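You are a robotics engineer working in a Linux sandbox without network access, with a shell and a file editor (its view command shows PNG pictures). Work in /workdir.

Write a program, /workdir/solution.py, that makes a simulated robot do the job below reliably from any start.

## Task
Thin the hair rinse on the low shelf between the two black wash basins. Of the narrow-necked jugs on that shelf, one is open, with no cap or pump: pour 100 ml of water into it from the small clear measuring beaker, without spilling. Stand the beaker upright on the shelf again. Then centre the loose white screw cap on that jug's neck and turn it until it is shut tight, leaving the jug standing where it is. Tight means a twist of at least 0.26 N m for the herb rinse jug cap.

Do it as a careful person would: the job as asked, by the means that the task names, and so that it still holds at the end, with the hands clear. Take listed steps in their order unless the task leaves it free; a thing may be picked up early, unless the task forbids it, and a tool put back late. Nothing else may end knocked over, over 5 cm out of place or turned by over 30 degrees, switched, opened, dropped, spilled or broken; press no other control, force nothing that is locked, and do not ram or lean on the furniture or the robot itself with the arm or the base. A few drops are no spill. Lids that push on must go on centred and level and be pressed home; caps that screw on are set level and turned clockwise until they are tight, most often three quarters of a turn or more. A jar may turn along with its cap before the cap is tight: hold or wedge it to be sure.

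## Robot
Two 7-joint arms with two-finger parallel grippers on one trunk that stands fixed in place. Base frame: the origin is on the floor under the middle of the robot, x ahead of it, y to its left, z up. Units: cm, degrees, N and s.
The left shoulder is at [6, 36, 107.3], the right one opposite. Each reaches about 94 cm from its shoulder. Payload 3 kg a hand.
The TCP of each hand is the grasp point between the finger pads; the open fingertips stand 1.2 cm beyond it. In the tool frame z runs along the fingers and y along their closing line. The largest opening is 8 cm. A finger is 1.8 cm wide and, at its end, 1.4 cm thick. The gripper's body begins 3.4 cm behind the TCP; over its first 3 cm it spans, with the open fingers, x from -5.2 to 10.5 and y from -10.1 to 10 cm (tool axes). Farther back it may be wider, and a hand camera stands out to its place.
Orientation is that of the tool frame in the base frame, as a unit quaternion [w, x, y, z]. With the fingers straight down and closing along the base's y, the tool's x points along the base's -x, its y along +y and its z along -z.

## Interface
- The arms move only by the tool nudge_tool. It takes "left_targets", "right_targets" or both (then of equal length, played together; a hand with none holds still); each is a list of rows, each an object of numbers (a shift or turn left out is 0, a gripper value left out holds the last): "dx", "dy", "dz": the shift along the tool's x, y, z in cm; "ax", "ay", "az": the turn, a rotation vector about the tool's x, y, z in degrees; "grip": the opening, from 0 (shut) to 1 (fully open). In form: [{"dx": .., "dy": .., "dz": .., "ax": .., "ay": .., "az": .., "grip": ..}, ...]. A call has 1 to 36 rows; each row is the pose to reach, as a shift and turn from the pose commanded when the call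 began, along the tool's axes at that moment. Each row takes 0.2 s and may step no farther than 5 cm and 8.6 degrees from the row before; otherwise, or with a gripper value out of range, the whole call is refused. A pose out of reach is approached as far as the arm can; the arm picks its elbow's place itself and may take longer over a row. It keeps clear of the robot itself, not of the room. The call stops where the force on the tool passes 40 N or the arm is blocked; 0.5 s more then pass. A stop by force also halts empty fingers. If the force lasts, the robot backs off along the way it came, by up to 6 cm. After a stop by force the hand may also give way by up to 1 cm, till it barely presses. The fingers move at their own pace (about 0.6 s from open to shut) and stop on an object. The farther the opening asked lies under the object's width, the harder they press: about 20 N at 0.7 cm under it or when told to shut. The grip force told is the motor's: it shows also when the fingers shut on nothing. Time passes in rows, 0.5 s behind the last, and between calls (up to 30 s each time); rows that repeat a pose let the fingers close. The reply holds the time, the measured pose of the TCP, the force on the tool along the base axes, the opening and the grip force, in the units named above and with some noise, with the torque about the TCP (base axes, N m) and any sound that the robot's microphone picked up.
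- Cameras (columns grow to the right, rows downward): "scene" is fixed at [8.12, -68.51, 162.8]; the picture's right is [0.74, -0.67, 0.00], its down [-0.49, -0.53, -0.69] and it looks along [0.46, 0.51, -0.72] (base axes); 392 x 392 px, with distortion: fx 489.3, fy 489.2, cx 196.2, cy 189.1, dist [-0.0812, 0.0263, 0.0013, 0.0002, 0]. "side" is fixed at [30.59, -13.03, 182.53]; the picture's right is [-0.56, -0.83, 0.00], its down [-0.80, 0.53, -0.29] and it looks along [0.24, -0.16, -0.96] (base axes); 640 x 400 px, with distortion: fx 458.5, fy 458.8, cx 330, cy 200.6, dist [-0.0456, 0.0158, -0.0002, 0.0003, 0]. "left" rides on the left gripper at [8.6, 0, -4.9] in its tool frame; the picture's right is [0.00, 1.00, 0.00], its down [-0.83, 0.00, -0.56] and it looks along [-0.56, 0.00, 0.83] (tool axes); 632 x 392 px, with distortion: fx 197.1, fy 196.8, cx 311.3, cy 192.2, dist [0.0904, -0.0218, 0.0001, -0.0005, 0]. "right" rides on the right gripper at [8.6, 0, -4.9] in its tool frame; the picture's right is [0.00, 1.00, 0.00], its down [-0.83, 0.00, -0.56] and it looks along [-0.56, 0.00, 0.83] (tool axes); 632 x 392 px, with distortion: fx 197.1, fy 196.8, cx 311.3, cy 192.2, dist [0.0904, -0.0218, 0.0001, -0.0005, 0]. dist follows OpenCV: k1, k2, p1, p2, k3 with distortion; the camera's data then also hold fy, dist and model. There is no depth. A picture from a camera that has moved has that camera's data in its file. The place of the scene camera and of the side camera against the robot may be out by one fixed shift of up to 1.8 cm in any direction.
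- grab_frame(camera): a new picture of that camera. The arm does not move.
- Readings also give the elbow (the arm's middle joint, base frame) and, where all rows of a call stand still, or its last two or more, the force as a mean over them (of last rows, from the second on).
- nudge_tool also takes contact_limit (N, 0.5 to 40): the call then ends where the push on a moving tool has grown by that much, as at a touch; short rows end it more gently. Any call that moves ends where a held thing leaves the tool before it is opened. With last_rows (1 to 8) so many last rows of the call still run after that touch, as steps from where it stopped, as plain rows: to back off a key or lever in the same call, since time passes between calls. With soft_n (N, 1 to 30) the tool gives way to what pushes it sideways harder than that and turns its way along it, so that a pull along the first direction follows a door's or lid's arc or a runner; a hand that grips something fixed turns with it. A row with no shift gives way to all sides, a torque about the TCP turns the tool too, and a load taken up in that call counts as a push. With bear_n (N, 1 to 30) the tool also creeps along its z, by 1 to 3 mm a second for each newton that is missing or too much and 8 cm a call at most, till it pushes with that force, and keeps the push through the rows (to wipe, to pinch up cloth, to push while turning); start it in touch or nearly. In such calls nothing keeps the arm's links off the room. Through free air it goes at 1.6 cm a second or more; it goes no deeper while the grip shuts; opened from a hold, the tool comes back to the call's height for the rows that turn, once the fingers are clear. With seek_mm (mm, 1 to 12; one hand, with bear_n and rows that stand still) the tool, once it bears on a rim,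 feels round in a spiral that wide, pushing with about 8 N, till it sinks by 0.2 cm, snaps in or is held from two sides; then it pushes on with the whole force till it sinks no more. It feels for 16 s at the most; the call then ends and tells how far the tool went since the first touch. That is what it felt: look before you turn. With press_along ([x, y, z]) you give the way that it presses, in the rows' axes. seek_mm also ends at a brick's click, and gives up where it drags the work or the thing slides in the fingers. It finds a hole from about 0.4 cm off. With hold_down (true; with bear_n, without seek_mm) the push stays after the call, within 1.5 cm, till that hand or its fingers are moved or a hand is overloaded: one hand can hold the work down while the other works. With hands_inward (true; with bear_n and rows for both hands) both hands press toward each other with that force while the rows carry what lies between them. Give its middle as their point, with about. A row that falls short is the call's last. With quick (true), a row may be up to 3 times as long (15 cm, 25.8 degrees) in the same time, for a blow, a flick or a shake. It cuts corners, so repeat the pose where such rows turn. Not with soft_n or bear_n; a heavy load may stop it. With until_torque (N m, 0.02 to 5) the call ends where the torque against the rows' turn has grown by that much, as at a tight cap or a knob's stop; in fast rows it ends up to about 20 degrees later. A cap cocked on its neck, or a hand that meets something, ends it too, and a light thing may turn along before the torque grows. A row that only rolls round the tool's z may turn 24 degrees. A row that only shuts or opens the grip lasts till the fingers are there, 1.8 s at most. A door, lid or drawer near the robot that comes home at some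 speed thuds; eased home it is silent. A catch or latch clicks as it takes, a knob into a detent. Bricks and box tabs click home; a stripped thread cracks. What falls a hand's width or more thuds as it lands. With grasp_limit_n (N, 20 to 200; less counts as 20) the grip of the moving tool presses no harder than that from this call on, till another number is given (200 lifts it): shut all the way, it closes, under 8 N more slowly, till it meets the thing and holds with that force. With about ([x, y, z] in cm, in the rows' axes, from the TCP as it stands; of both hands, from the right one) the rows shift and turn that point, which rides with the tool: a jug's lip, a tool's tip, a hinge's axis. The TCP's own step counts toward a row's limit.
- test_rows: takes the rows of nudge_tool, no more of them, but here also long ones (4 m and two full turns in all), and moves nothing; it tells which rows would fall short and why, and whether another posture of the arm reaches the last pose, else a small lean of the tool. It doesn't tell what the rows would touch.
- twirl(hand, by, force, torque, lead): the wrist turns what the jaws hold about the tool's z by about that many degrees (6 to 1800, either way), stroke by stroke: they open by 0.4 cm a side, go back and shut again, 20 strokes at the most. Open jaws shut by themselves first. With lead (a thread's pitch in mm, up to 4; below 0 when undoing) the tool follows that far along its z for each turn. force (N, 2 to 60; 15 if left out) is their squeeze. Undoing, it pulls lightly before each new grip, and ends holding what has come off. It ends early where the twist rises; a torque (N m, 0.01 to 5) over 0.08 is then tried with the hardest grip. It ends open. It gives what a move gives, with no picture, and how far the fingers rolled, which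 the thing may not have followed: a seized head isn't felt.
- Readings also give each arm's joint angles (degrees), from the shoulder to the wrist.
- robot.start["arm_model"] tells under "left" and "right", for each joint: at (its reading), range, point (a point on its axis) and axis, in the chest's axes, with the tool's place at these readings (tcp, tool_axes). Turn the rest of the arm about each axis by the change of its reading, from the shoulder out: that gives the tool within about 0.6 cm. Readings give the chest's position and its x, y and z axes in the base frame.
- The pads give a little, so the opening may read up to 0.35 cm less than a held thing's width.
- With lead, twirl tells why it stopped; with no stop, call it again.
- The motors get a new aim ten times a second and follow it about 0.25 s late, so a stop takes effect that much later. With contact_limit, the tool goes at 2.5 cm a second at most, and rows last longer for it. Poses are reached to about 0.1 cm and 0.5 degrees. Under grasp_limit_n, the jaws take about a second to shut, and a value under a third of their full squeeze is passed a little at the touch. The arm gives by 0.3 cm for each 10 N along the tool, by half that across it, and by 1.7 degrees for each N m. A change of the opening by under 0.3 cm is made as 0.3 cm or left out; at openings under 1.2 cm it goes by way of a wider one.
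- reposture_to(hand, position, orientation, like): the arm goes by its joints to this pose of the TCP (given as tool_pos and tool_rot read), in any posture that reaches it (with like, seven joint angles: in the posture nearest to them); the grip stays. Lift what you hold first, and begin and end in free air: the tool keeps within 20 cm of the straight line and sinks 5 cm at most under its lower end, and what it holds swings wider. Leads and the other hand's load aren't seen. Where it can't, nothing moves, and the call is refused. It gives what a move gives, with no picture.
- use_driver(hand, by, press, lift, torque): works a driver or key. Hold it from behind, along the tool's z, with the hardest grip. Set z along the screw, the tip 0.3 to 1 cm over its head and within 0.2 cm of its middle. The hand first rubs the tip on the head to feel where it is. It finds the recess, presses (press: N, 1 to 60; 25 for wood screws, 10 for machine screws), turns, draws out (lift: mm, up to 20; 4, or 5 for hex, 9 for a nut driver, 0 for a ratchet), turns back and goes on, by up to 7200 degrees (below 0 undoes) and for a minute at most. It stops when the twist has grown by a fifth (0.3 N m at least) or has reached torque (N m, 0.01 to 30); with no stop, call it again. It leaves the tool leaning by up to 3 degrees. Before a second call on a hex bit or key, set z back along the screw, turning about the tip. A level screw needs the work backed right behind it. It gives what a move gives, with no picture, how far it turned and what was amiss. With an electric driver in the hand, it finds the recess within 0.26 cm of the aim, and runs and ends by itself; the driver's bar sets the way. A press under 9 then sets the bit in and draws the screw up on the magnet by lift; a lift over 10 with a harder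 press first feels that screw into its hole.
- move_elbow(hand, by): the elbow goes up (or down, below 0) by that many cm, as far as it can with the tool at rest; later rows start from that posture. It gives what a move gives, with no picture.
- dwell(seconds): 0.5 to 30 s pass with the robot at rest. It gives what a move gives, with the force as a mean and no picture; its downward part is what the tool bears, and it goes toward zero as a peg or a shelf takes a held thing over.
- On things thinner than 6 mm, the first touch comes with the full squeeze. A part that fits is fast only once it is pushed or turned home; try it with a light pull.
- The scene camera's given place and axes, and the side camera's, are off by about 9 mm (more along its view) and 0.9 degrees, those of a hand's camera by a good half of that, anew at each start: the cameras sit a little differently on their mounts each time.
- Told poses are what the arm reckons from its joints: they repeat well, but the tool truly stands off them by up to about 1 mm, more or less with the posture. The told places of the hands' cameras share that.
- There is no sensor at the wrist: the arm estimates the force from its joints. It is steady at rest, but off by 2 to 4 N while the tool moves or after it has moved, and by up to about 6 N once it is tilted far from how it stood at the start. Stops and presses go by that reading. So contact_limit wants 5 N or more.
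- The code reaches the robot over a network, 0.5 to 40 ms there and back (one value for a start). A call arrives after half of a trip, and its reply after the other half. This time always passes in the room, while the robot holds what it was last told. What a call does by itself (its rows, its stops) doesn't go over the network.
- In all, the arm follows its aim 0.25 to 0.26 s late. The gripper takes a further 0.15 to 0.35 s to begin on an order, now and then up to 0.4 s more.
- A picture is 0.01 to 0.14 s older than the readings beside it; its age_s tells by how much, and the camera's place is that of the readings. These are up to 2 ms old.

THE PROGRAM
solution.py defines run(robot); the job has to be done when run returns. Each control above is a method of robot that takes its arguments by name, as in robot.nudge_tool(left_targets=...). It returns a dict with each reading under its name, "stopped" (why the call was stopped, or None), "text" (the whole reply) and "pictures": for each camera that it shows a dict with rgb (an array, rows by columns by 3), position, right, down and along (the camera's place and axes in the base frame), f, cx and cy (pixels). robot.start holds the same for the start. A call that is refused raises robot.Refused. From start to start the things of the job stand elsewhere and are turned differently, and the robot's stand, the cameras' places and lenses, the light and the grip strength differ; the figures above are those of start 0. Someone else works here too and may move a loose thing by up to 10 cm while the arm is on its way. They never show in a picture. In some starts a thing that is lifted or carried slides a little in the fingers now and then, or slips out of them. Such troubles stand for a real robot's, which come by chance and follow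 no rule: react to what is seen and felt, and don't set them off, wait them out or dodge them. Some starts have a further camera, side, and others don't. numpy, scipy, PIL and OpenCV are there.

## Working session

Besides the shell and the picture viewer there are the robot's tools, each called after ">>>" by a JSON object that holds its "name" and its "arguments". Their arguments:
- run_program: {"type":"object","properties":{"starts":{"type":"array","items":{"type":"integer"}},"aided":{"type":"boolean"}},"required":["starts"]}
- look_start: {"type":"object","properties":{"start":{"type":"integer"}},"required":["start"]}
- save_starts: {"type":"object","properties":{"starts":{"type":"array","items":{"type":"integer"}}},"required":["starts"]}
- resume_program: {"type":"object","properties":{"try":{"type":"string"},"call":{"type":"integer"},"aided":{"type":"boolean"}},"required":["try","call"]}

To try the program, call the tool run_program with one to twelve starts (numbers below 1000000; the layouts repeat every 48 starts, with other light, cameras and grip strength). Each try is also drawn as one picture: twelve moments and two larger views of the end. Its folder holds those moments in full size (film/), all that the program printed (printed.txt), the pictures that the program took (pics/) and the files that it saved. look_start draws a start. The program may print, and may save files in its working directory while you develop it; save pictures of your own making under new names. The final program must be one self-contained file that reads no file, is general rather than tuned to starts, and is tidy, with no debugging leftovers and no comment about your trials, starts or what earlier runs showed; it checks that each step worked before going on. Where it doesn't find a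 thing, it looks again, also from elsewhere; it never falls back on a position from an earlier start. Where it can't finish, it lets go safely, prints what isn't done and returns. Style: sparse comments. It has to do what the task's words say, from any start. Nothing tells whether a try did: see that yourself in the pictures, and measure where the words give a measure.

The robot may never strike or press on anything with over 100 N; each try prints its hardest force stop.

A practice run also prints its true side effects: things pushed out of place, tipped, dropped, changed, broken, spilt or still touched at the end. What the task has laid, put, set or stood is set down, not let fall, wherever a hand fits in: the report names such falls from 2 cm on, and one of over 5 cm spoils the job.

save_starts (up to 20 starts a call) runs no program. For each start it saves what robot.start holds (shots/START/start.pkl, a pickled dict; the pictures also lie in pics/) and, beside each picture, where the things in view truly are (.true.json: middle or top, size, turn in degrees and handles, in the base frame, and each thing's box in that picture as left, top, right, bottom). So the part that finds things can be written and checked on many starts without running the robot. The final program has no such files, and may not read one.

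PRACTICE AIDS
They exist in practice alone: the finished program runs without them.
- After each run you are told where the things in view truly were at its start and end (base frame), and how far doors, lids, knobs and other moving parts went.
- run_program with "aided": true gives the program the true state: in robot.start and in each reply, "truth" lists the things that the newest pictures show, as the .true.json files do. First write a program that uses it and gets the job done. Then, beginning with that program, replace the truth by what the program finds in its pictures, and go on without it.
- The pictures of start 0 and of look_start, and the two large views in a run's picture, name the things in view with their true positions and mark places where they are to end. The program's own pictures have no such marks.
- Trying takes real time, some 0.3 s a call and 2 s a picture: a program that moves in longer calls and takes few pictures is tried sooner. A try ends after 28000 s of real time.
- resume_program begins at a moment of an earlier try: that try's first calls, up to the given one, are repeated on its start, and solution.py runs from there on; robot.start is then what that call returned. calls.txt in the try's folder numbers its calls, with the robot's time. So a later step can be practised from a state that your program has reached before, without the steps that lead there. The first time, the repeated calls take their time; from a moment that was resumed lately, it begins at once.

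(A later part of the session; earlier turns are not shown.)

```bash
cd /workdir; cat > tab.py <<'E'
import json,pickle,glob,sys
names=set()
for s in range(48):
    try: d=pickle.load(open(f'shots/{s}/start.pkl','rb'))
    except Exception: continue
    T={}
    for f in glob.glob(f'shots/{s}/pics/*.true.json'):
        for t in json.load(open(f))['things']: T[t['name']]=t
    names|=set(T)
    j=T['herb rinse jug']; b=T['measuring beaker']; sh=T['shampoo shelf']
    print(f"{s:2d} {'S' if 'side' in d['pictures'] else '-'} shelf{sh['top']} {sh['yaw']} jug{j['centre']} {j['yaw']} bk{b['centre'][:2]} rel({b['centre'][0]-j['centre'][0]:.1f},{b['centre'][1]-j['centre'][1]:.1f}) {b['yaw']} {b['size']}", [ (n,t['centre']) for n,t in T.items() if 'herb' in n and 'cap' in n])
print(names)
E
python3 tab.py
cat > mont.py <<'E'
import sys,cv2,numpy as np
def mont(files,out,cols=2,scale=1,crop=None,label=True):
    ims=[]
    for f in files:
        im=cv2.imread(f) if isinstance(f,str) else f
        if crop: im=im[crop[1]:crop[3],crop[0]:crop[2]]
        im=cv2.resize(im,None,fx=scale,fy=scale,interpolation=cv2.INTER_CUBIC if scale>1 else cv2.INTER_AREA)
        if label and isinstance(f,str): cv2.putText(im,f[-34:],(3,12),0,0.4,(0,255,255),1)
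        ims.append(im)
    h=max(i.shape[0] for i in ims);w=max(i.shape[1] for i in ims)
    rows=(len(ims)+cols-1)//cols
    M=np.zeros((rows*h,cols*w,3),np.uint8)
    for k,i in enumerate(ims): M[k//cols*h:k//cols*h+i.shape[0],k%cols*w:k%cols*w+i.shape[1]]=i
    cv2.imwrite(out,M)
if __name__=='__main__':
    mont(sys.argv[4:],sys.argv[1],int(sys.argv[2]),float(sys.argv[3]))
E
mkdir -p v; python3 -c "
from mont import mont
mont([f'shots/{s}/pics/000_right.png' for s in range(6)],'v/a.png',2,2,crop=(230,20,600,280))
mont([f'shots/{s}/pics/000_scene.png' for s in range(6)],'v/b.png',3,1.3)
"
```

```text
 0 S shelf[63.0, -27.0, 65.5] -90.0 jug[66.6, -30.8, 78.9] -94.0 bk[51.5, -20.0] rel(-15.1,10.8) -178.0 [6.8, 6.5, 10.0] []
 1 S shelf[48.0, -27.0, 65.5] -90.0 jug[52.4, -30.8, 78.9] -94.0 bk[37.9, -13.7] rel(-14.5,17.1) 170.0 [6.8, 6.5, 10.0] []
 2 S shelf[68.0, -32.0, 65.5] -90.0 jug[70.9, -35.8, 78.9] -94.0 bk[56.5, -26.9] rel(-14.4,8.9) -5.0 [6.8, 6.5, 10.0] []
 3 S shelf[63.0, -27.0, 65.5] -90.0 jug[66.1, -30.8, 78.9] -94.0 bk[53.9, -19.0] rel(-12.2,11.8) -81.0 [6.8, 6.5, 10.0] []
 4 S shelf[68.0, -27.0, 65.5] -90.0 jug[72.4, -31.5, 78.9] -94.0 bk[55.7, -13.7] rel(-16.7,17.8) 2.0 [6.8, 6.5, 10.0] []
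 5 S shelf[68.0, -32.0, 65.5] -90.0 jug[71.2, -35.8, 78.9] -94.0 bk[56.8, -24.5] rel(-14.4,11.3) 126.0 [6.8, 6.5, 10.0] []
 6 S shelf[73.0, -27.0, 65.5] -90.0 jug[77.4, -30.8, 78.9] -94.0 bk[62.5, -20.3] rel(-14.9,10.5) 153.0 [6.8, 6.5, 10.0] []
 7 S shelf[63.0, -27.0, 65.5] -90.0 jug[66.3, -30.8, 78.9] -94.0 bk[52.8, -18.6] rel(-13.5,12.2) -164.0 [6.8, 6.5, 10.0] []
 8 S shelf[58.0, -27.0, 65.5] -90.0 jug[62.4, -30.8, 78.9] -94.0 bk[47.7, -19.2] rel(-14.7,11.6) -67.0 [6.8, 6.5, 10.0] []
 9 S shelf[63.0, -27.0, 65.5] -90.0 jug[66.1, -30.8, 78.9] -94.0 bk[53.2, -15.2] rel(-12.9,15.6) -154.0 [6.8, 6.5, 10.0] []
10 S shelf[73.0, -27.0, 65.5] -90.0 jug[76.1, -30.8, 78.9] -94.0 bk[60.9, -13.9] rel(-15.2,16.9) 9.0 [6.8, 6.5, 10.0] []
11 S shelf[68.0, -27.0, 65.5] -90.0 jug[72.4, -30.8, 78.9] -94.0 bk[56.6, -21.5] rel(-15.8,9.3) -6.0 [6.8, 6.5, 10.0] []
12 S shelf[68.0, -27.0, 65.5] -90.0 jug[72.4, -30.8, 78.9] -94.0 bk[57.7, -18.5] rel(-14.7,12.3) 169.0 [6.8, 6.5, 10.0] []
13 S shelf[68.0, -27.0, 65.5] -90.0 jug[72.4, -30.8, 78.9] -94.0 bk[57.3, -12.4] rel(-15.1,18.4) 92.0 [6.8, 6.5, 10.0] []
14 S shelf[73.0, -27.0, 65.5] -90.0 jug[77.4, -30.8, 78.9] -94.0 bk[62.8, -19.2] rel(-14.6,11.6) -107.0 [6.8, 6.5, 10.0] []
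15 S shelf[73.0, -27.0, 65.5] -90.0 jug[77.4, -30.8, 78.9] -94.0 bk[63.7, -14.0] rel(-13.7,16.8) -133.0 [6.8, 6.5, 10.0] []
16 S shelf[68.0, -32.0, 65.5] -90.0 jug[72.4, -35.8, 78.9] -94.0 bk[56.7, -25.3] rel(-15.7,10.5) -31.0 [6.8, 6.5, 10.0] []
17 S shelf[63.0, -32.0, 65.5] -90.0 jug[67.4, -35.8, 78.9] -94.0 bk[52.1, -24.2] rel(-15.3,11.6) 52.0 [6.8, 6.5, 10.0] []
18 S shelf[68.0, -27.0, 65.5] -90.0 jug[72.4, -30.8, 78.9] -94.0 bk[59.5, -20.2] rel(-12.9,10.6) -126.0 [6.8, 6.5, 10.0] []
19 S shelf[68.0, -27.0, 65.5] -90.0 jug[72.4, -30.8, 78.9] -94.0 bk[60.3, -16.7] rel(-12.1,14.1) -34.0 [6.8, 6.5, 10.0] []
20 S shelf[68.0, -27.0, 65.5] -90.0 jug[72.4, -30.8, 78.9] -94.0 bk[58.0, -18.3] rel(-14.4,12.5) -152.0 [6.8, 6.5, 10.0] []
21 S shelf[73.0, -27.0, 65.5] -90.0 jug[77.4, -30.8, 78.9] -94.0 bk[61.2, -21.4] rel(-16.2,9.4) 1.0 [6.8, 6.5, 10.0] []
22 S shelf[68.0, -27.0, 65.5] -90.0 jug[71.0, -30.8, 78.9] -94.0 bk[58.5, -14.7] rel(-12.5,16.1) -154.0 [6.8, 6.5, 10.0] []
23 S shelf[73.0, -27.0, 65.5] -90.0 jug[76.0, -30.8, 78.9] -94.0 bk[62.1, -21.3] rel(-13.9,9.5) 112.0 [6.8, 6.5, 10.0] []
24 S shelf[73.0, -27.0, 65.5] -90.0 jug[77.4, -30.8, 78.9] -94.0 bk[65.0, -18.5] rel(-12.4,12.3) 179.0 [6.8, 6.5, 10.0] []
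25 S shelf[73.0, -27.0, 65.5] -90.0 jug[75.9, -30.8, 78.9] -94.0 bk[61.5, -19.6] rel(-14.4,11.2) -119.0 [6.8, 6.5, 10.0] []
26 S shelf[73.0, -27.0, 65.5] -90.0 jug[77.4, -30.8, 78.9] -94.0 bk[63.2, -14.9] rel(-14.2,15.9) 116.0 [6.8, 6.5, 10.0] []
27 S shelf[68.0, -32.0, 65.5] -90.0 jug[72.4, -35.8, 78.9] -94.0 bk[59.1, -25.5] rel(-13.3,10.3) 45.0 [6.8, 6.5, 10.0] []
28 S shelf[68.0, -27.0, 65.5] -90.0 jug[72.4, -30.8, 78.9] -94.0 bk[58.5, -12.9] rel(-13.9,17.9) 85.0 [6.8, 6.5, 10.0] []
29 S shelf[68.0, -27.0, 65.5] -90.0 jug[72.4, -30.8, 78.9] -94.0 bk[59.7, -20.9] rel(-12.7,9.9) 133.0 [6.8, 6.5, 10.0] []
30 S shelf[68.0, -27.0, 65.5] -90.0 jug[72.4, -30.8, 78.9] -94.0 bk[56.8, -14.1] rel(-15.6,16.7) 12.0 [6.8, 6.5, 10.0] []
31 S shelf[68.0, -27.0, 65.5] -90.0 jug[72.4, -30.8, 78.9] -94.0 bk[59.2, -13.6] rel(-13.2,17.2) -16.0 [6.8, 6.5, 10.0] []
32 S shelf[63.0, -27.0, 65.5] -90.0 jug[67.4, -31.6, 78.9] -94.0 bk[55.4, -15.8] rel(-12.0,15.8) -112.0 [6.8, 6.5, 10.0] []
33 S shelf[68.0, -27.0, 65.5] -90.0 jug[72.4, -30.8, 78.9] -94.0 bk[57.9, -15.2] rel(-14.5,15.6) -134.0 [6.8, 6.5, 10.0] []
34 S shelf[68.0, -27.0, 65.5] -90.0 jug[72.4, -30.8, 78.9] -94.0 bk[57.9, -19.6] rel(-14.5,11.2) -115.0 [6.8, 6.5, 10.0] []
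35 S shelf[73.0, -27.0, 65.5] -90.0 jug[77.4, -30.8, 78.9] -94.0 bk[65.2, -18.2] rel(-12.2,12.6) 101.0 [6.8, 6.5, 10.0] []
36 S shelf[73.0, -27.0, 65.5] -90.0 jug[77.4, -30.8, 78.9] -94.0 bk[64.7, -15.7] rel(-12.7,15.1) -107.0 [6.8, 6.5, 10.0] []
37 S shelf[63.0, -27.0, 65.5] -90.0 jug[67.4, -29.7, 78.9] -94.0 bk[52.7, -12.7] rel(-14.7,17.0) 156.0 [6.8, 6.5, 10.0] []
38 S shelf[63.0, -27.0, 65.5] -90.0 jug[67.4, -30.8, 78.9] -94.0 bk[54.8, -18.8] rel(-12.6,12.0) -83.0 [6.8, 6.5, 10.0] []
39 S shelf[63.0, -27.0, 65.5] -90.0 jug[67.4, -30.8, 78.9] -94.0 bk[54.0, -13.8] rel(-13.4,17.0) -119.0 [6.8, 6.5, 10.0] []
40 S shelf[68.0, -27.0, 65.5] -90.0 jug[72.4, -30.8, 78.9] -94.0 bk[58.9, -18.7] rel(-13.5,12.1) -27.0 [6.8, 6.5, 10.0] []
41 S shelf[63.0, -27.0, 65.5] -90.0 jug[67.4, -30.8, 78.9] -94.0 bk[54.8, -15.6] rel(-12.6,15.2) -108.0 [6.8, 6.5, 10.0] []
42 S shelf[68.0, -27.0, 65.5] -90.0 jug[72.4, -30.8, 78.9] -94.0 bk[58.6, -21.0] rel(-13.8,9.8) 67.0 [6.8, 6.5, 10.0] []
43 S shelf[68.0, -27.0, 65.5] -90.0 jug[72.4, -29.9, 78.9] -94.0 bk[60.0, -15.4] rel(-12.4,14.5) -147.0 [6.8, 6.5, 10.0] []
44 S shelf[63.0, -27.0, 65.5] -90.0 jug[66.5, -30.8, 78.9] -94.0 bk[50.9, -21.2] rel(-15.6,9.6) 108.0 [6.8, 6.5, 10.0] []
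45 S shelf[63.0, -32.0, 65.5] -90.0 jug[67.4, -35.8, 78.9] -94.0 bk[55.9, -20.7] rel(-11.5,15.1) -4.0 [6.8, 6.5, 10.0] []
46 S shelf[73.0, -27.0, 65.5] -90.0 jug[77.4, -30.8, 78.9] -94.0 bk[64.7, -12.7] rel(-12.7,18.1) -94.0 [6.8, 6.5, 10.0] []
47 S shelf[68.0, -27.0, 65.5] -90.0 jug[71.0, -30.8, 78.9] -94.0 bk[58.1, -18.7] rel(-12.9,12.1) -162.0 [6.8, 6.5, 10.0] []
{'blue shampoo jug', 'shampoo shelf', 'left bowl tap knob', 'detangler jug cap', 'herb rinse jug', 'shampoo pump jug', 'shampoo pump', 'frosted mixing jar', 'blue shampoo jug cap', 'measuring beaker', 'detangler jug', 'yellow scrub sponge'}
```

View /workdir/v/a.png

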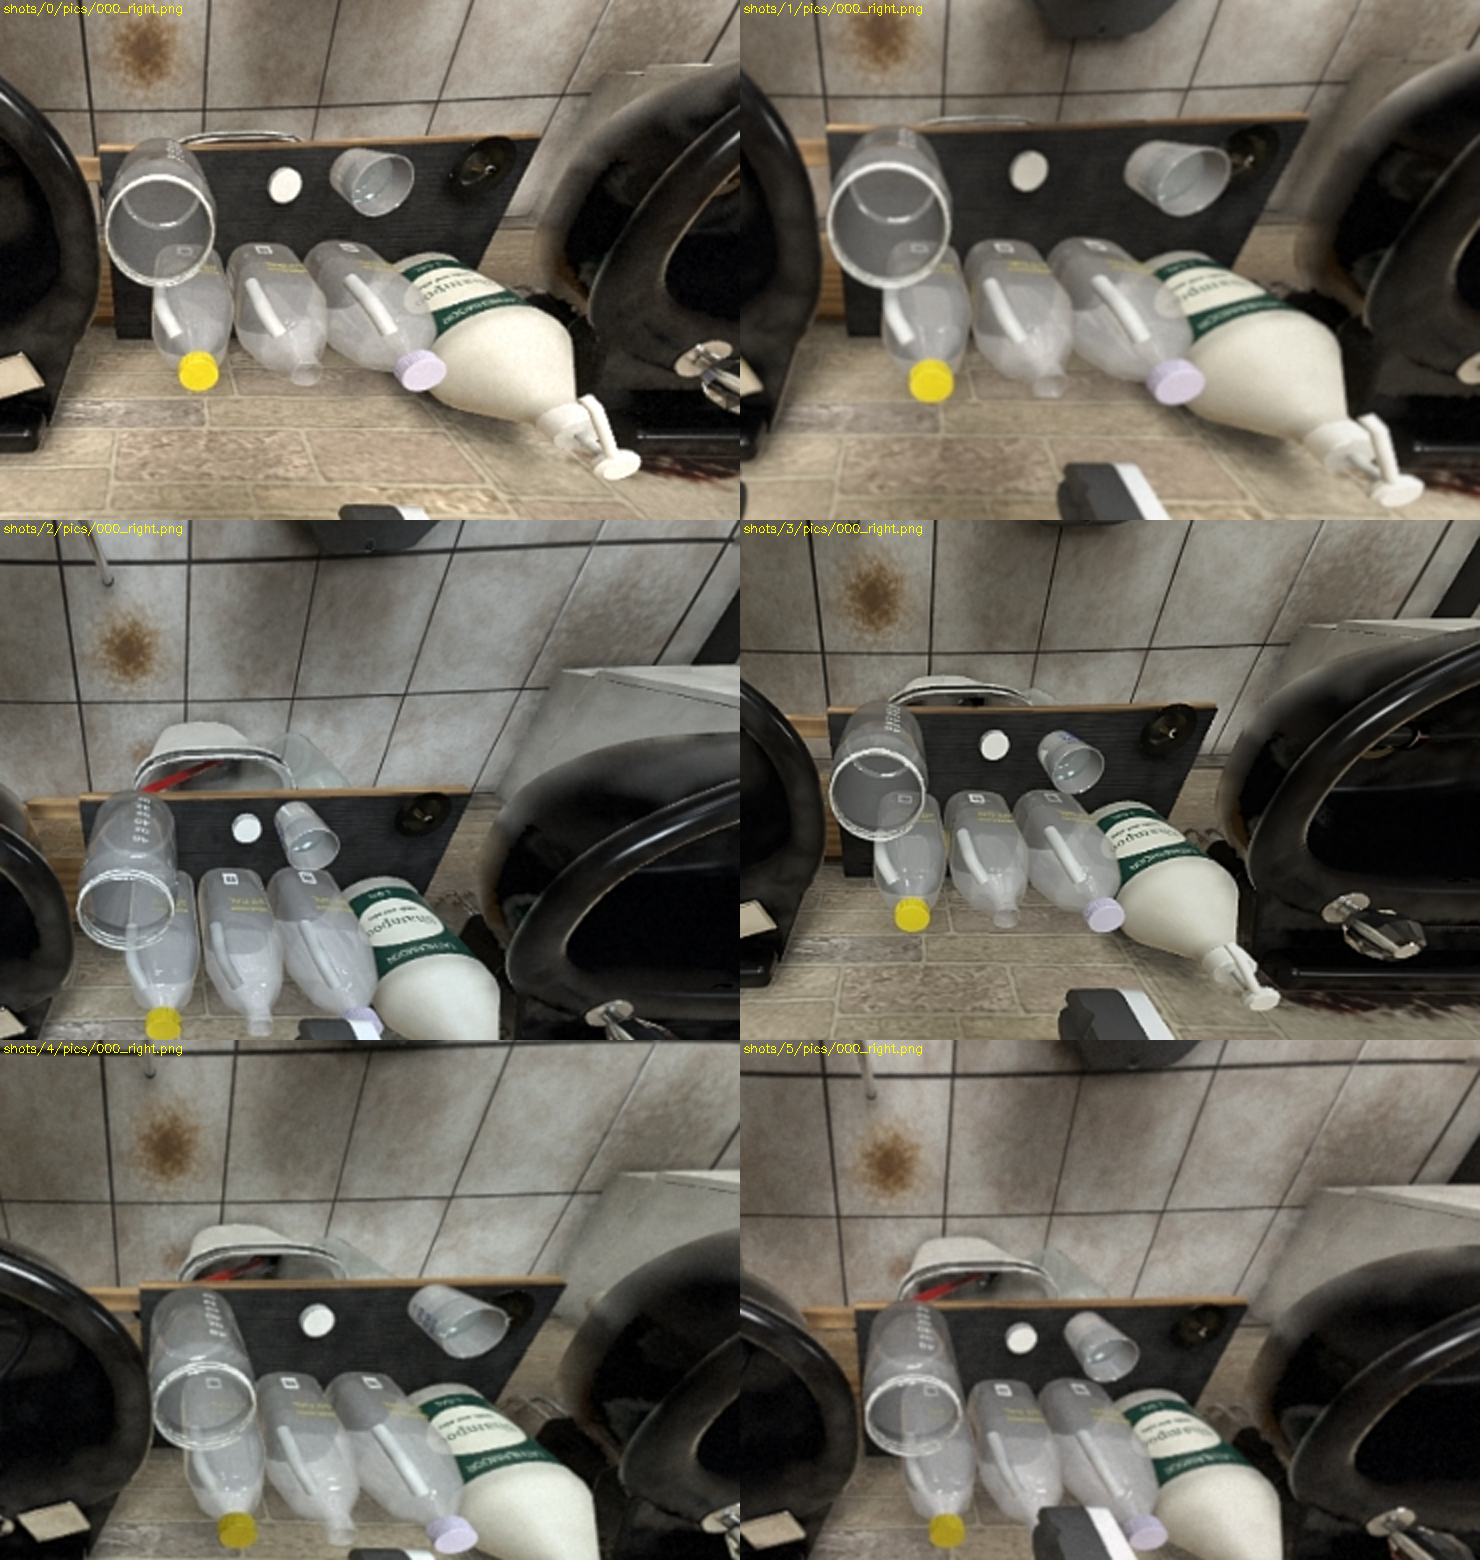

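View /workdir/v/b.png

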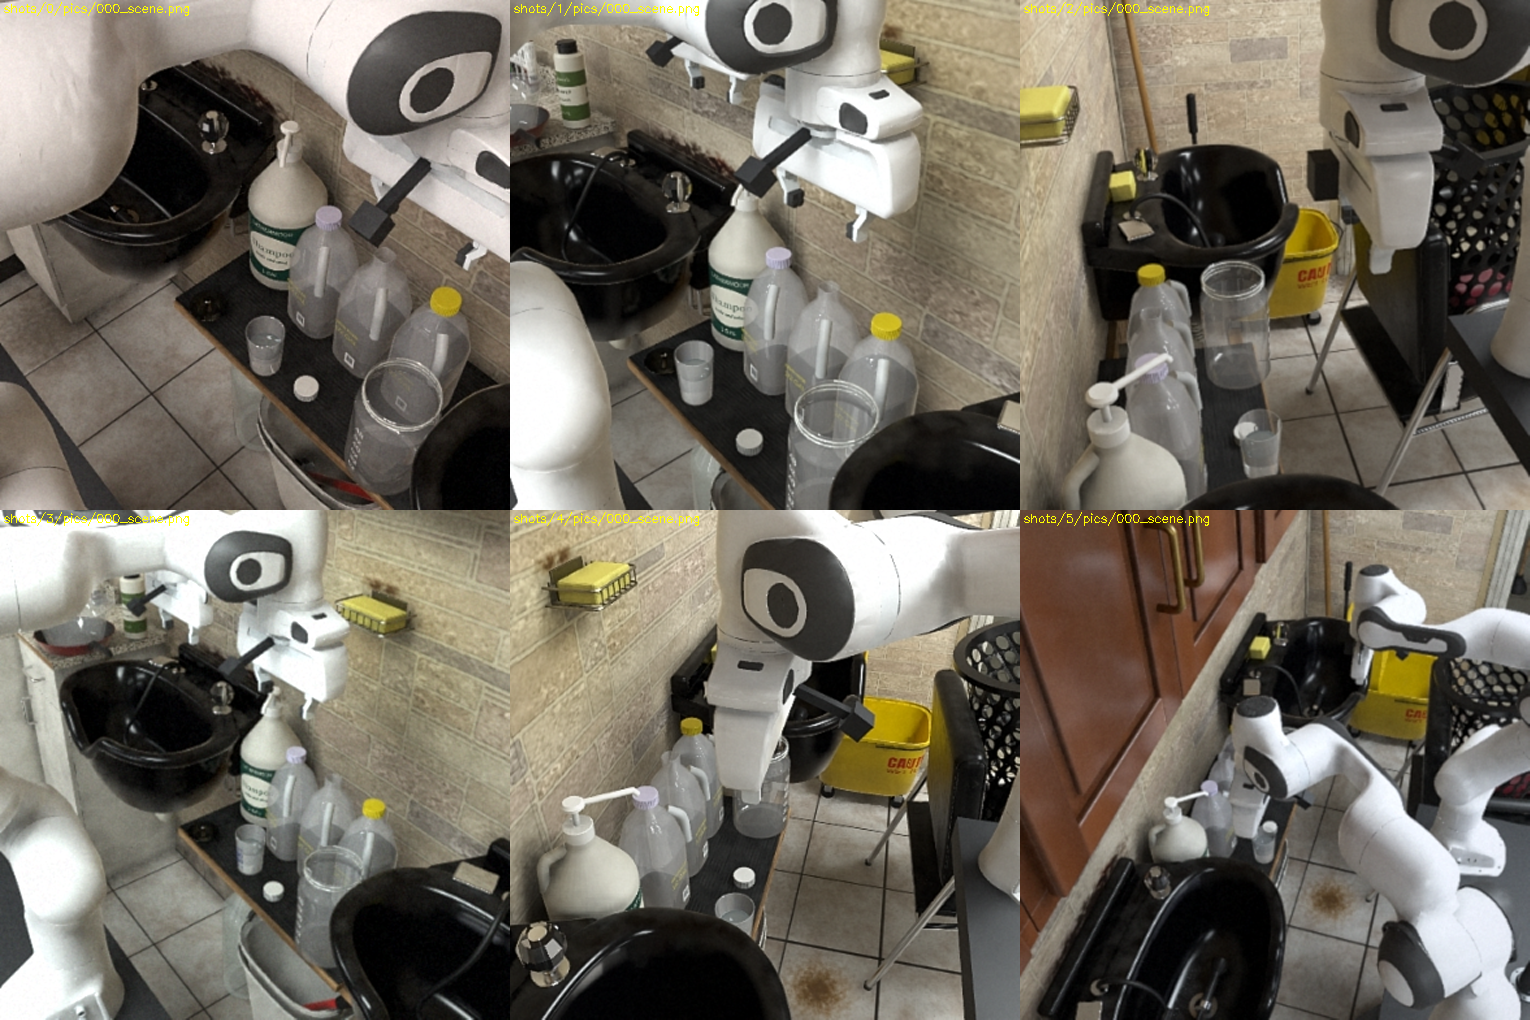

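```bash
cd /workdir; cat > lib_motion.py <<'E'
import numpy as np, cv2, pickle
from scipy.spatial.transform import Rotation as Rot

def unit(v):
    v = np.asarray(v, float)
    return v / np.linalg.norm(v)

def rotv(v):
    return Rot.from_rotvec(np.radians(v)).as_matrix()

def turn_of(R):
    return np.degrees(Rot.from_matrix(R).as_rotvec())

def quat(R):
    x, y, z, w = Rot.from_matrix(R).as_quat()
    return [float(w), float(x), float(y), float(z)]

def frame(z, x):
    z = unit(z)
    x = unit(np.asarray(x, float) - z * np.dot(x, z))
    return np.column_stack([x, np.cross(z, x), z])

class Bot:
    def __init__(s, robot):
        s.robot = robot; s.last = robot.start; s.log=[]
    def pose(s, h):
        w, x, y, z = s.last[h + '_tool_rot']
        return np.array(s.last[h + '_tool_pos'], float), Rot.from_quat([x, y, z, w]).as_matrix()
    def call(s, name, **kw):
        r = getattr(s.robot, name)(**kw)
        if 'right_tool_pos' in r: s.last = r
        if r.get('stopped'): print('STOP', name, r['stopped'])
        return r
    def rows(s, h, poses, grip=None):
        p0, R0 = s.pose(h); out = []
        for p, R in poses:
            d = R0.T @ (p - p0); a = turn_of(R0.T @ R)
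            r = dict(zip(('dx','dy','dz','ax','ay','az'), map(float, np.r_[d, a])))
            if grip is not None: r['grip'] = grip
            out.append(r)
        return out
    def move(s, h, p=None, R=None, step=3.0, astep=7.0, grip=None, **kw):
        p0, R0 = s.pose(h)
        p = p0 if p is None else np.asarray(p, float); R = R0 if R is None else R
        w = turn_of(R0.T @ R)
        n = int(max(1, np.ceil(np.linalg.norm(p - p0) / step), np.ceil(np.linalg.norm(w) / astep)))
        path = [(p0 + (p - p0) * t, R0 @ rotv(w * t)) for t in np.arange(1, n + 1) / n]
        while path:
            r = s.call('nudge_tool', **{h + '_targets': s.rows(h, path[:22], grip)}, **kw)
            path = path[22:]
            if r['stopped']: break
        return r
    def snap(s, cam, name):
        r = s.robot.grab_frame(camera=cam)
        pic = dict(r['pictures'][cam]); pic['reading'] = {k: v for k, v in s.last.items() if k not in ('pictures',)}
        pic['truth'] = r.get('truth')
        pickle.dump(pic, open(name + '.pkl', 'wb'))
        cv2.imwrite(name + '.png', pic['rgb'][..., ::-1])
        return r
E
cat > ex1.py <<'E'
def run(robot):
    b = Bot(robot)
    T = {t['name']: t for t in robot.start['truth']}
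    print(robot.start['truth'])
    J = np.array(T['herb rinse jug']['centre']); B = np.array(T['measuring beaker']['centre'])
    D = frame([0,0,-1],[-1,0,0])
    r = b.move('left', b.pose('left')[0] + [-8, 22, 0])
    print(r.keys(), r['pictures'].keys()); print(r['text'])
    r = b.move('right', [J[0]-8, J[1], 108], D)
    r = b.snap('right', 'a0'); print(r.keys(), r['text'])
    b.move('right', [J[0]-3, J[1], 99], D); b.snap('right', 'a1')
    b.move('right', [J[0]-12, J[1], 99], D); b.snap('right', 'a2')
    b.move('right', [B[0]-2, B[1]-3, 99], D)
    b.move('right', [B[0]-2, B[1]-3, 84], D); b.snap('right', 'a3')
    b.move('right', [B[0]-6, B[1]-3, 80], frame([0.4,0,-1],[-1,0,0])); b.snap('right', 'a4')
    b.move('right', [B[0]-8, B[1], 76], frame([0.7,0,-1],[-1,0,0])); b.snap('right', 'a5')
    b.snap('scene','s1'); b.snap('side','s2')
    b.move('right', [B[0]-8, B[1], 100], D)
    print(b.last['text'])
E
cat lib_motion.py ex1.py > solution.py
```

```text
(no output)
```

>>> {"name": "run_program", "arguments": {"starts": [0], "aided": true}}

```text
start 0: the program ran to its end; ended at 18 s after 17 calls; force stops 0; side effects: none; picture: runs/004_start0/film.png
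truly, at the start (base frame, cm): measuring beaker middle [51.5, -20.0, 70.5], turned -178.0 degrees; herb rinse jug middle [66.6, -30.8, 78.9], turned -94.0 degrees; shampoo shelf top [63.0, -27.0, 65.5], turned -90.0 degrees; shampoo pump middle [69.4, -6.2, 100.0], slid to -0.0 (shut 0.0, open 1.8); yellow scrub sponge middle [75.5, -27.8, 124.8]; blue shampoo jug cap middle [66.7, -42.4, 91.7], turned -94.0 degrees; left bowl tap knob middle [67.5, 12.2, 93.0], turned to 0.0 degrees (shut 0.0, open 90.0); detangler jug cap middle [66.7, -18.8, 91.7], turned -98.0 degrees
truly, at the end (base frame, cm): measuring beaker middle [51.5, -20.0, 70.5], turned -178.0 degrees; herb rinse jug middle [66.6, -30.8, 78.9], turned -94.0 degrees; shampoo shelf top [63.0, -27.0, 65.5], turned -90.0 degrees; detangler jug cap middle [66.7, -18.8, 91.7], turned -98.0 degrees; shampoo pump middle [69.4, -6.2, 100.0], slid to -0.0 (shut 0.0, open 1.8); detangler jug middle [66.6, -18.9, 78.9], turned -98.0 degrees; blue shampoo jug cap middle [66.7, -42.4, 91.7], turned -94.0 degrees; herb rinse jug cap middle [53.0, -29.0, 66.4], turned -90.0 degrees; frosted mixing jar middle [53.0, -46.5, 76.5], turned -90.0 degrees; drain hair strainer middle [51.5, -3.7, 67.2], turned -90.0 degrees; shampoo pump jug middle [71.0, -5.0, 81.1], turned -52.0 degrees; blue shampoo jug middle [66.6, -42.5, 78.9], turned -94.0 degrees; left bowl tap knob middle [67.5, 12.2, 93.0], turned to 0.0 degrees (shut 0.0, open 90.0); yellow scrub sponge middle [75.5, -27.8, 124.8]
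truly, parts that move: shampoo pump slides from 0 (shut) to 18 (open) mm: -0 at the start, -0 to -0 on the way, -0 at the end; left bowl tap knob turns from 0 (shut) to 90 (open) degrees: 0 at the start, 0 to 0 on the way, 0 at the end
lue shampoo jug cap', 'centre': [66.7, -42.4, 91.7], 'size': [4.2, 4.2, 1.8], 'yaw': -94.0, 'tilt': 0, 'foot_top_z': [90.8, 92.6]}, {'name': 'left bowl tap knob', 'centre': [67.5, 12.2, 93.0], 'handles': [[67.5, 12.2, 93.2]], 'moves': 'turns', 'axis': [0.0, 0.0, 1.0], 'pivot': [67.5, 12.2, 89.0], 'now': 0.0, 'shut_open': [0.0, 90.0]}, {'name': 'detangler jug cap', 'centre': [66.7, -18.8, 91.7], 'size': [4.2, 4.2, 1.8], 'yaw': -98.0, 'tilt': 0, 'foot_top_z': [90.8, 92.6]}]
dict_keys(['stopped', 'text', 'time_s', 'left_tool_pos', 'left_tool_rot', 'left_ft_force', 'left_moment', 'left_width', 'left_grasp_force', 'left_joint angles', 'left_elbow', 'right_tool_pos', 'right_tool_rot', 'right_ft_force', 'right_moment', 'right_width', 'right_grasp_force', 'right_joint angles', 'right_elbow', "left joints allow a turn about the tool's z of", 'chest position', 'chest axes', 'truth', 'pictures']) dict_keys([])
time_s: 2.1
left_tool_pos: [40.32, 18.39, 124.4]
left_tool_rot: [0.0, 0.001, 1.0, -0.001]
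left_ft_force: [-0.1, -0.3, -0.7]
left_moment: [0.22, -0.15, -0.19]
left_width: 8.0
left_grasp_force: 0.2
left_joint angles: [31.0, -30.7, -2.9, 123.4, -1.4, 87.2, 28.5]
left_elbow: [-1.59, 41.0, 138.71]
right_tool_pos: [48.22, -46.24, 122.2]
right_tool_rot: [0.001, 0.001, 1.0, 0.002]
right_ft_force: [0.2, 1.0, -0.5]
right_moment: [-0.22, 0.14, 0.12]
right_width: 8.0
right_grasp_force: 0.1
right_joint angles: [-11.1, -22.6, -2.1, 120.0, -0.6, 82.5, -12.8]
right_elbow: [1.51, -35.39, 139.6]
left joints allow a turn about the tool's z of: [310.0, -100.0]
chest position: [0.02, 0.0, 107.3]
chest axes: [[1.0, 0.0001, -0.0001], [-0.0001, 1.0, 0.0002], [0.0001, -0.0002, 1.0]]
dict_keys(['stopped', 'text', 'taken', 'truth', 'pictures']) taken
time_s: 17.6
left_tool_pos: [40.34, 18.36, 124.44]
left_tool_rot: [0.0, 0.001, 1.0, 0.0]
left_ft_force: [-0.2, 1.5, -0.3]
left_moment: [-0.03, -0.19, 0.02]
left_width: 8.0
left_grasp_force: 0.0
left_joint angles: [30.9, -30.6, -2.7, 123.2, -1.4, 87.3, 28.6]
left_elbow: [-1.51, 41.0, 138.72]
right_tool_pos: [43.5, -19.98, 100.14]
right_tool_rot: [0.001, 0.001, 1.0, 0.0]
right_ft_force: [-1.7, 0.1, -1.2]
right_moment: [-0.07, -0.07, -0.01]
right_width: 8.0
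right_grasp_force: 0.0
right_joint angles: [146.2, 33.0, -123.8, 148.2, 32.9, 56.3, -1.9]
right_elbow: [-1.29, -22.91, 136.31]
right joints allow a turn about the tool's z of: [140.0, -210.0]
chest position: [0.01, 0.02, 107.3]
chest axes: [[1.0, 0.0, 0.0], [0.0, 1.0, 0.0], [0.0, 0.0, 1.0]]
```

```bash
cd /workdir; ls runs/004_start0 runs/004_start0/*/ | head -80; cat runs/004_start0/calls.txt | cut -c1-200; python3 mont.py v/a.png 2 1.25 runs/004_start0/a[0-5].png
```

```text
runs/004_start0:
a0.pkl
a0.png
a1.pkl
a1.png
a2.pkl
a2.png
a3.pkl
a3.png
a4.pkl
a4.png
a5.pkl
a5.png
calls.txt
film
film.png
pics
printed.txt
s1.pkl
s1.png
s2.pkl
s2.png
solution.py

runs/004_start0/film/:
00_0s.png
01_0s.png
02_6s.png
03_6s.png
04_6s.png
05_12s.png
06_12s.png
07_15s.png
08_15s.png
09_15s.png
10_18s.png
11_18s.png

runs/004_start0/pics/:
000_left.json
000_left.png
000_right.json
000_right.png
000_scene.json
000_scene.png
000_side.json
000_side.png
003_right.json
003_right.png
006_right.json
006_right.png
008_right.json
008_right.png
011_right.json
011_right.png
014_right.json
014_right.png
016_right.json
016_right.png
017_scene.json
017_scene.png
018_side.json
018_side.png
1 2.1 s nudge_tool
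2 4.2 s nudge_tool
3 4.2 s grab_frame
4 5.6 s nudge_tool
5 5.6 s grab_frame
6 6.9 s nudge_tool
7 6.9 s grab_frame
8 8.3 s nudge_tool
9 10.0 s nudge_tool
10 10.0 s grab_frame
11 12.4 s nudge_tool
12 12.4 s grab_frame
13 14.7 s nudge_tool
14 14.7 s grab_frame
15 14.7 s grab_frame
16 14.7 s grab_frame
17 17.6 s nudge_tool
```

View /workdir/v/a.png

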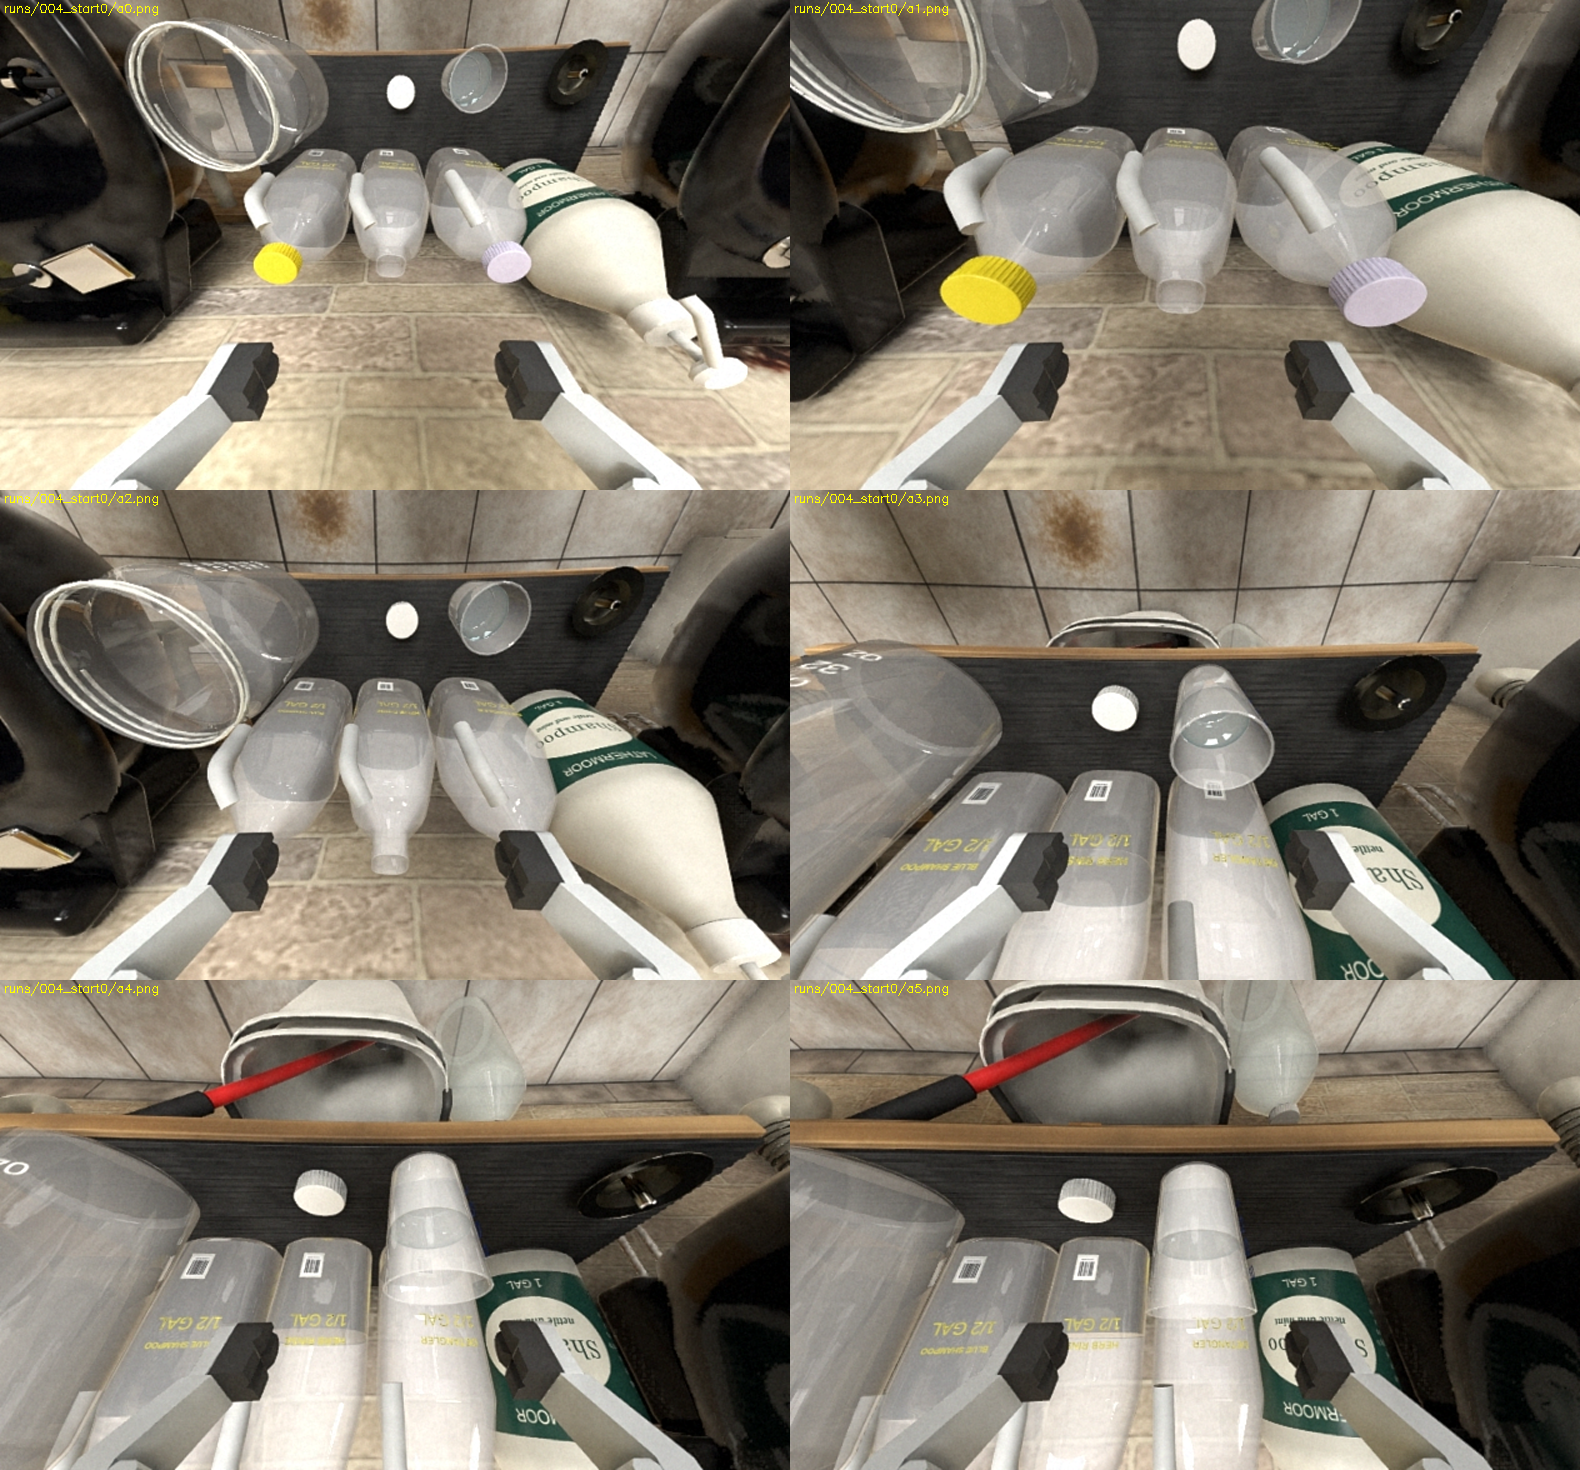

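```bash
cd /workdir; python3 -c "
import cv2,numpy as np
from mont import mont
d='runs/004_start0/'
def c(n,x0,y0,x1,y1,s): 
    return cv2.resize(cv2.imread(d+n+'.png')[y0:y1,x0:x1],None,fx=s,fy=s,interpolation=cv2.INTER_CUBIC)
mont([c('a1',272,190,352,270,6),c('a2',272,245,352,325,6),c('a0',272,170,352,250,6),c('a3',285,130,405,250,4),c('a4',280,130,420,270,3.4),c('a5',260,135,400,275,3.4)],'v/a.png',3)
"; cat runs/004_start0/pics/014_right.json; python3 -c "
import pickle
for n in ['a3','a5']:
  p=pickle.load(open('/workdir/runs/004_start0/'+n+'.pkl','rb')); print([t for t in p['truth'] if 'herb' in t['name'] or 'strain' in t['name']]); print(p['reading']['right_joint angles'],p['reading']['right_elbow'])"
```

```text
{"position": [35.64, -23.1, 81.32], "right": [-0.0054, 1.0, -0.0038], "down": [0.557, 0.0062, 0.8305], "along": [0.8305, 0.0023, -0.557], "f": 197.1, "cx": 311.3, "cy": 192.2, "fy": 196.8, "dist": [0.0904, -0.0218, 0.0001, -0.0005, 0], "model": "radial", "age_s": 0.023}[{'name': 'herb rinse jug', 'centre': [66.6, -30.8, 78.9], 'size': [11.0, 10.9, 26.8], 'yaw': -94.0, 'tilt': 0, 'foot_top_z': [65.5, 92.3]}, {'name': 'herb rinse jug cap', 'centre': [53.0, -29.0, 66.4], 'size': [4.2, 4.2, 1.8], 'yaw': -90.0, 'tilt': 0, 'foot_top_z': [65.5, 67.3]}, {'name': 'drain hair strainer', 'centre': [51.5, -3.7, 67.2], 'size': [7.6, 7.6, 3.4], 'yaw': -90.0, 'tilt': 0, 'foot_top_z': [65.5, 68.9]}]
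[2.3, 11.3, 13.4, 146.0, -5.8, 23.1, 20.7] [19.89, -33.51, 136.69]
[{'name': 'herb rinse jug', 'centre': [66.6, -30.8, 78.9], 'size': [11.0, 10.9, 26.8], 'yaw': -94.0, 'tilt': 0, 'foot_top_z': [65.5, 92.3]}, {'name': 'herb rinse jug cap', 'centre': [53.0, -29.0, 66.4], 'size': [4.2, 4.2, 1.8], 'yaw': -90.0, 'tilt': 0, 'foot_top_z': [65.5, 67.3]}, {'name': 'drain hair strainer', 'centre': [51.5, -3.7, 67.2], 'size': [7.6, 7.6, 3.4], 'yaw': -90.0, 'tilt': 0, 'foot_top_z': [65.5, 68.9]}]
[63.1, 32.5, -35.0, 161.6, -3.1, -32.7, 39.2] [20.51, -17.9, 130.31]
```

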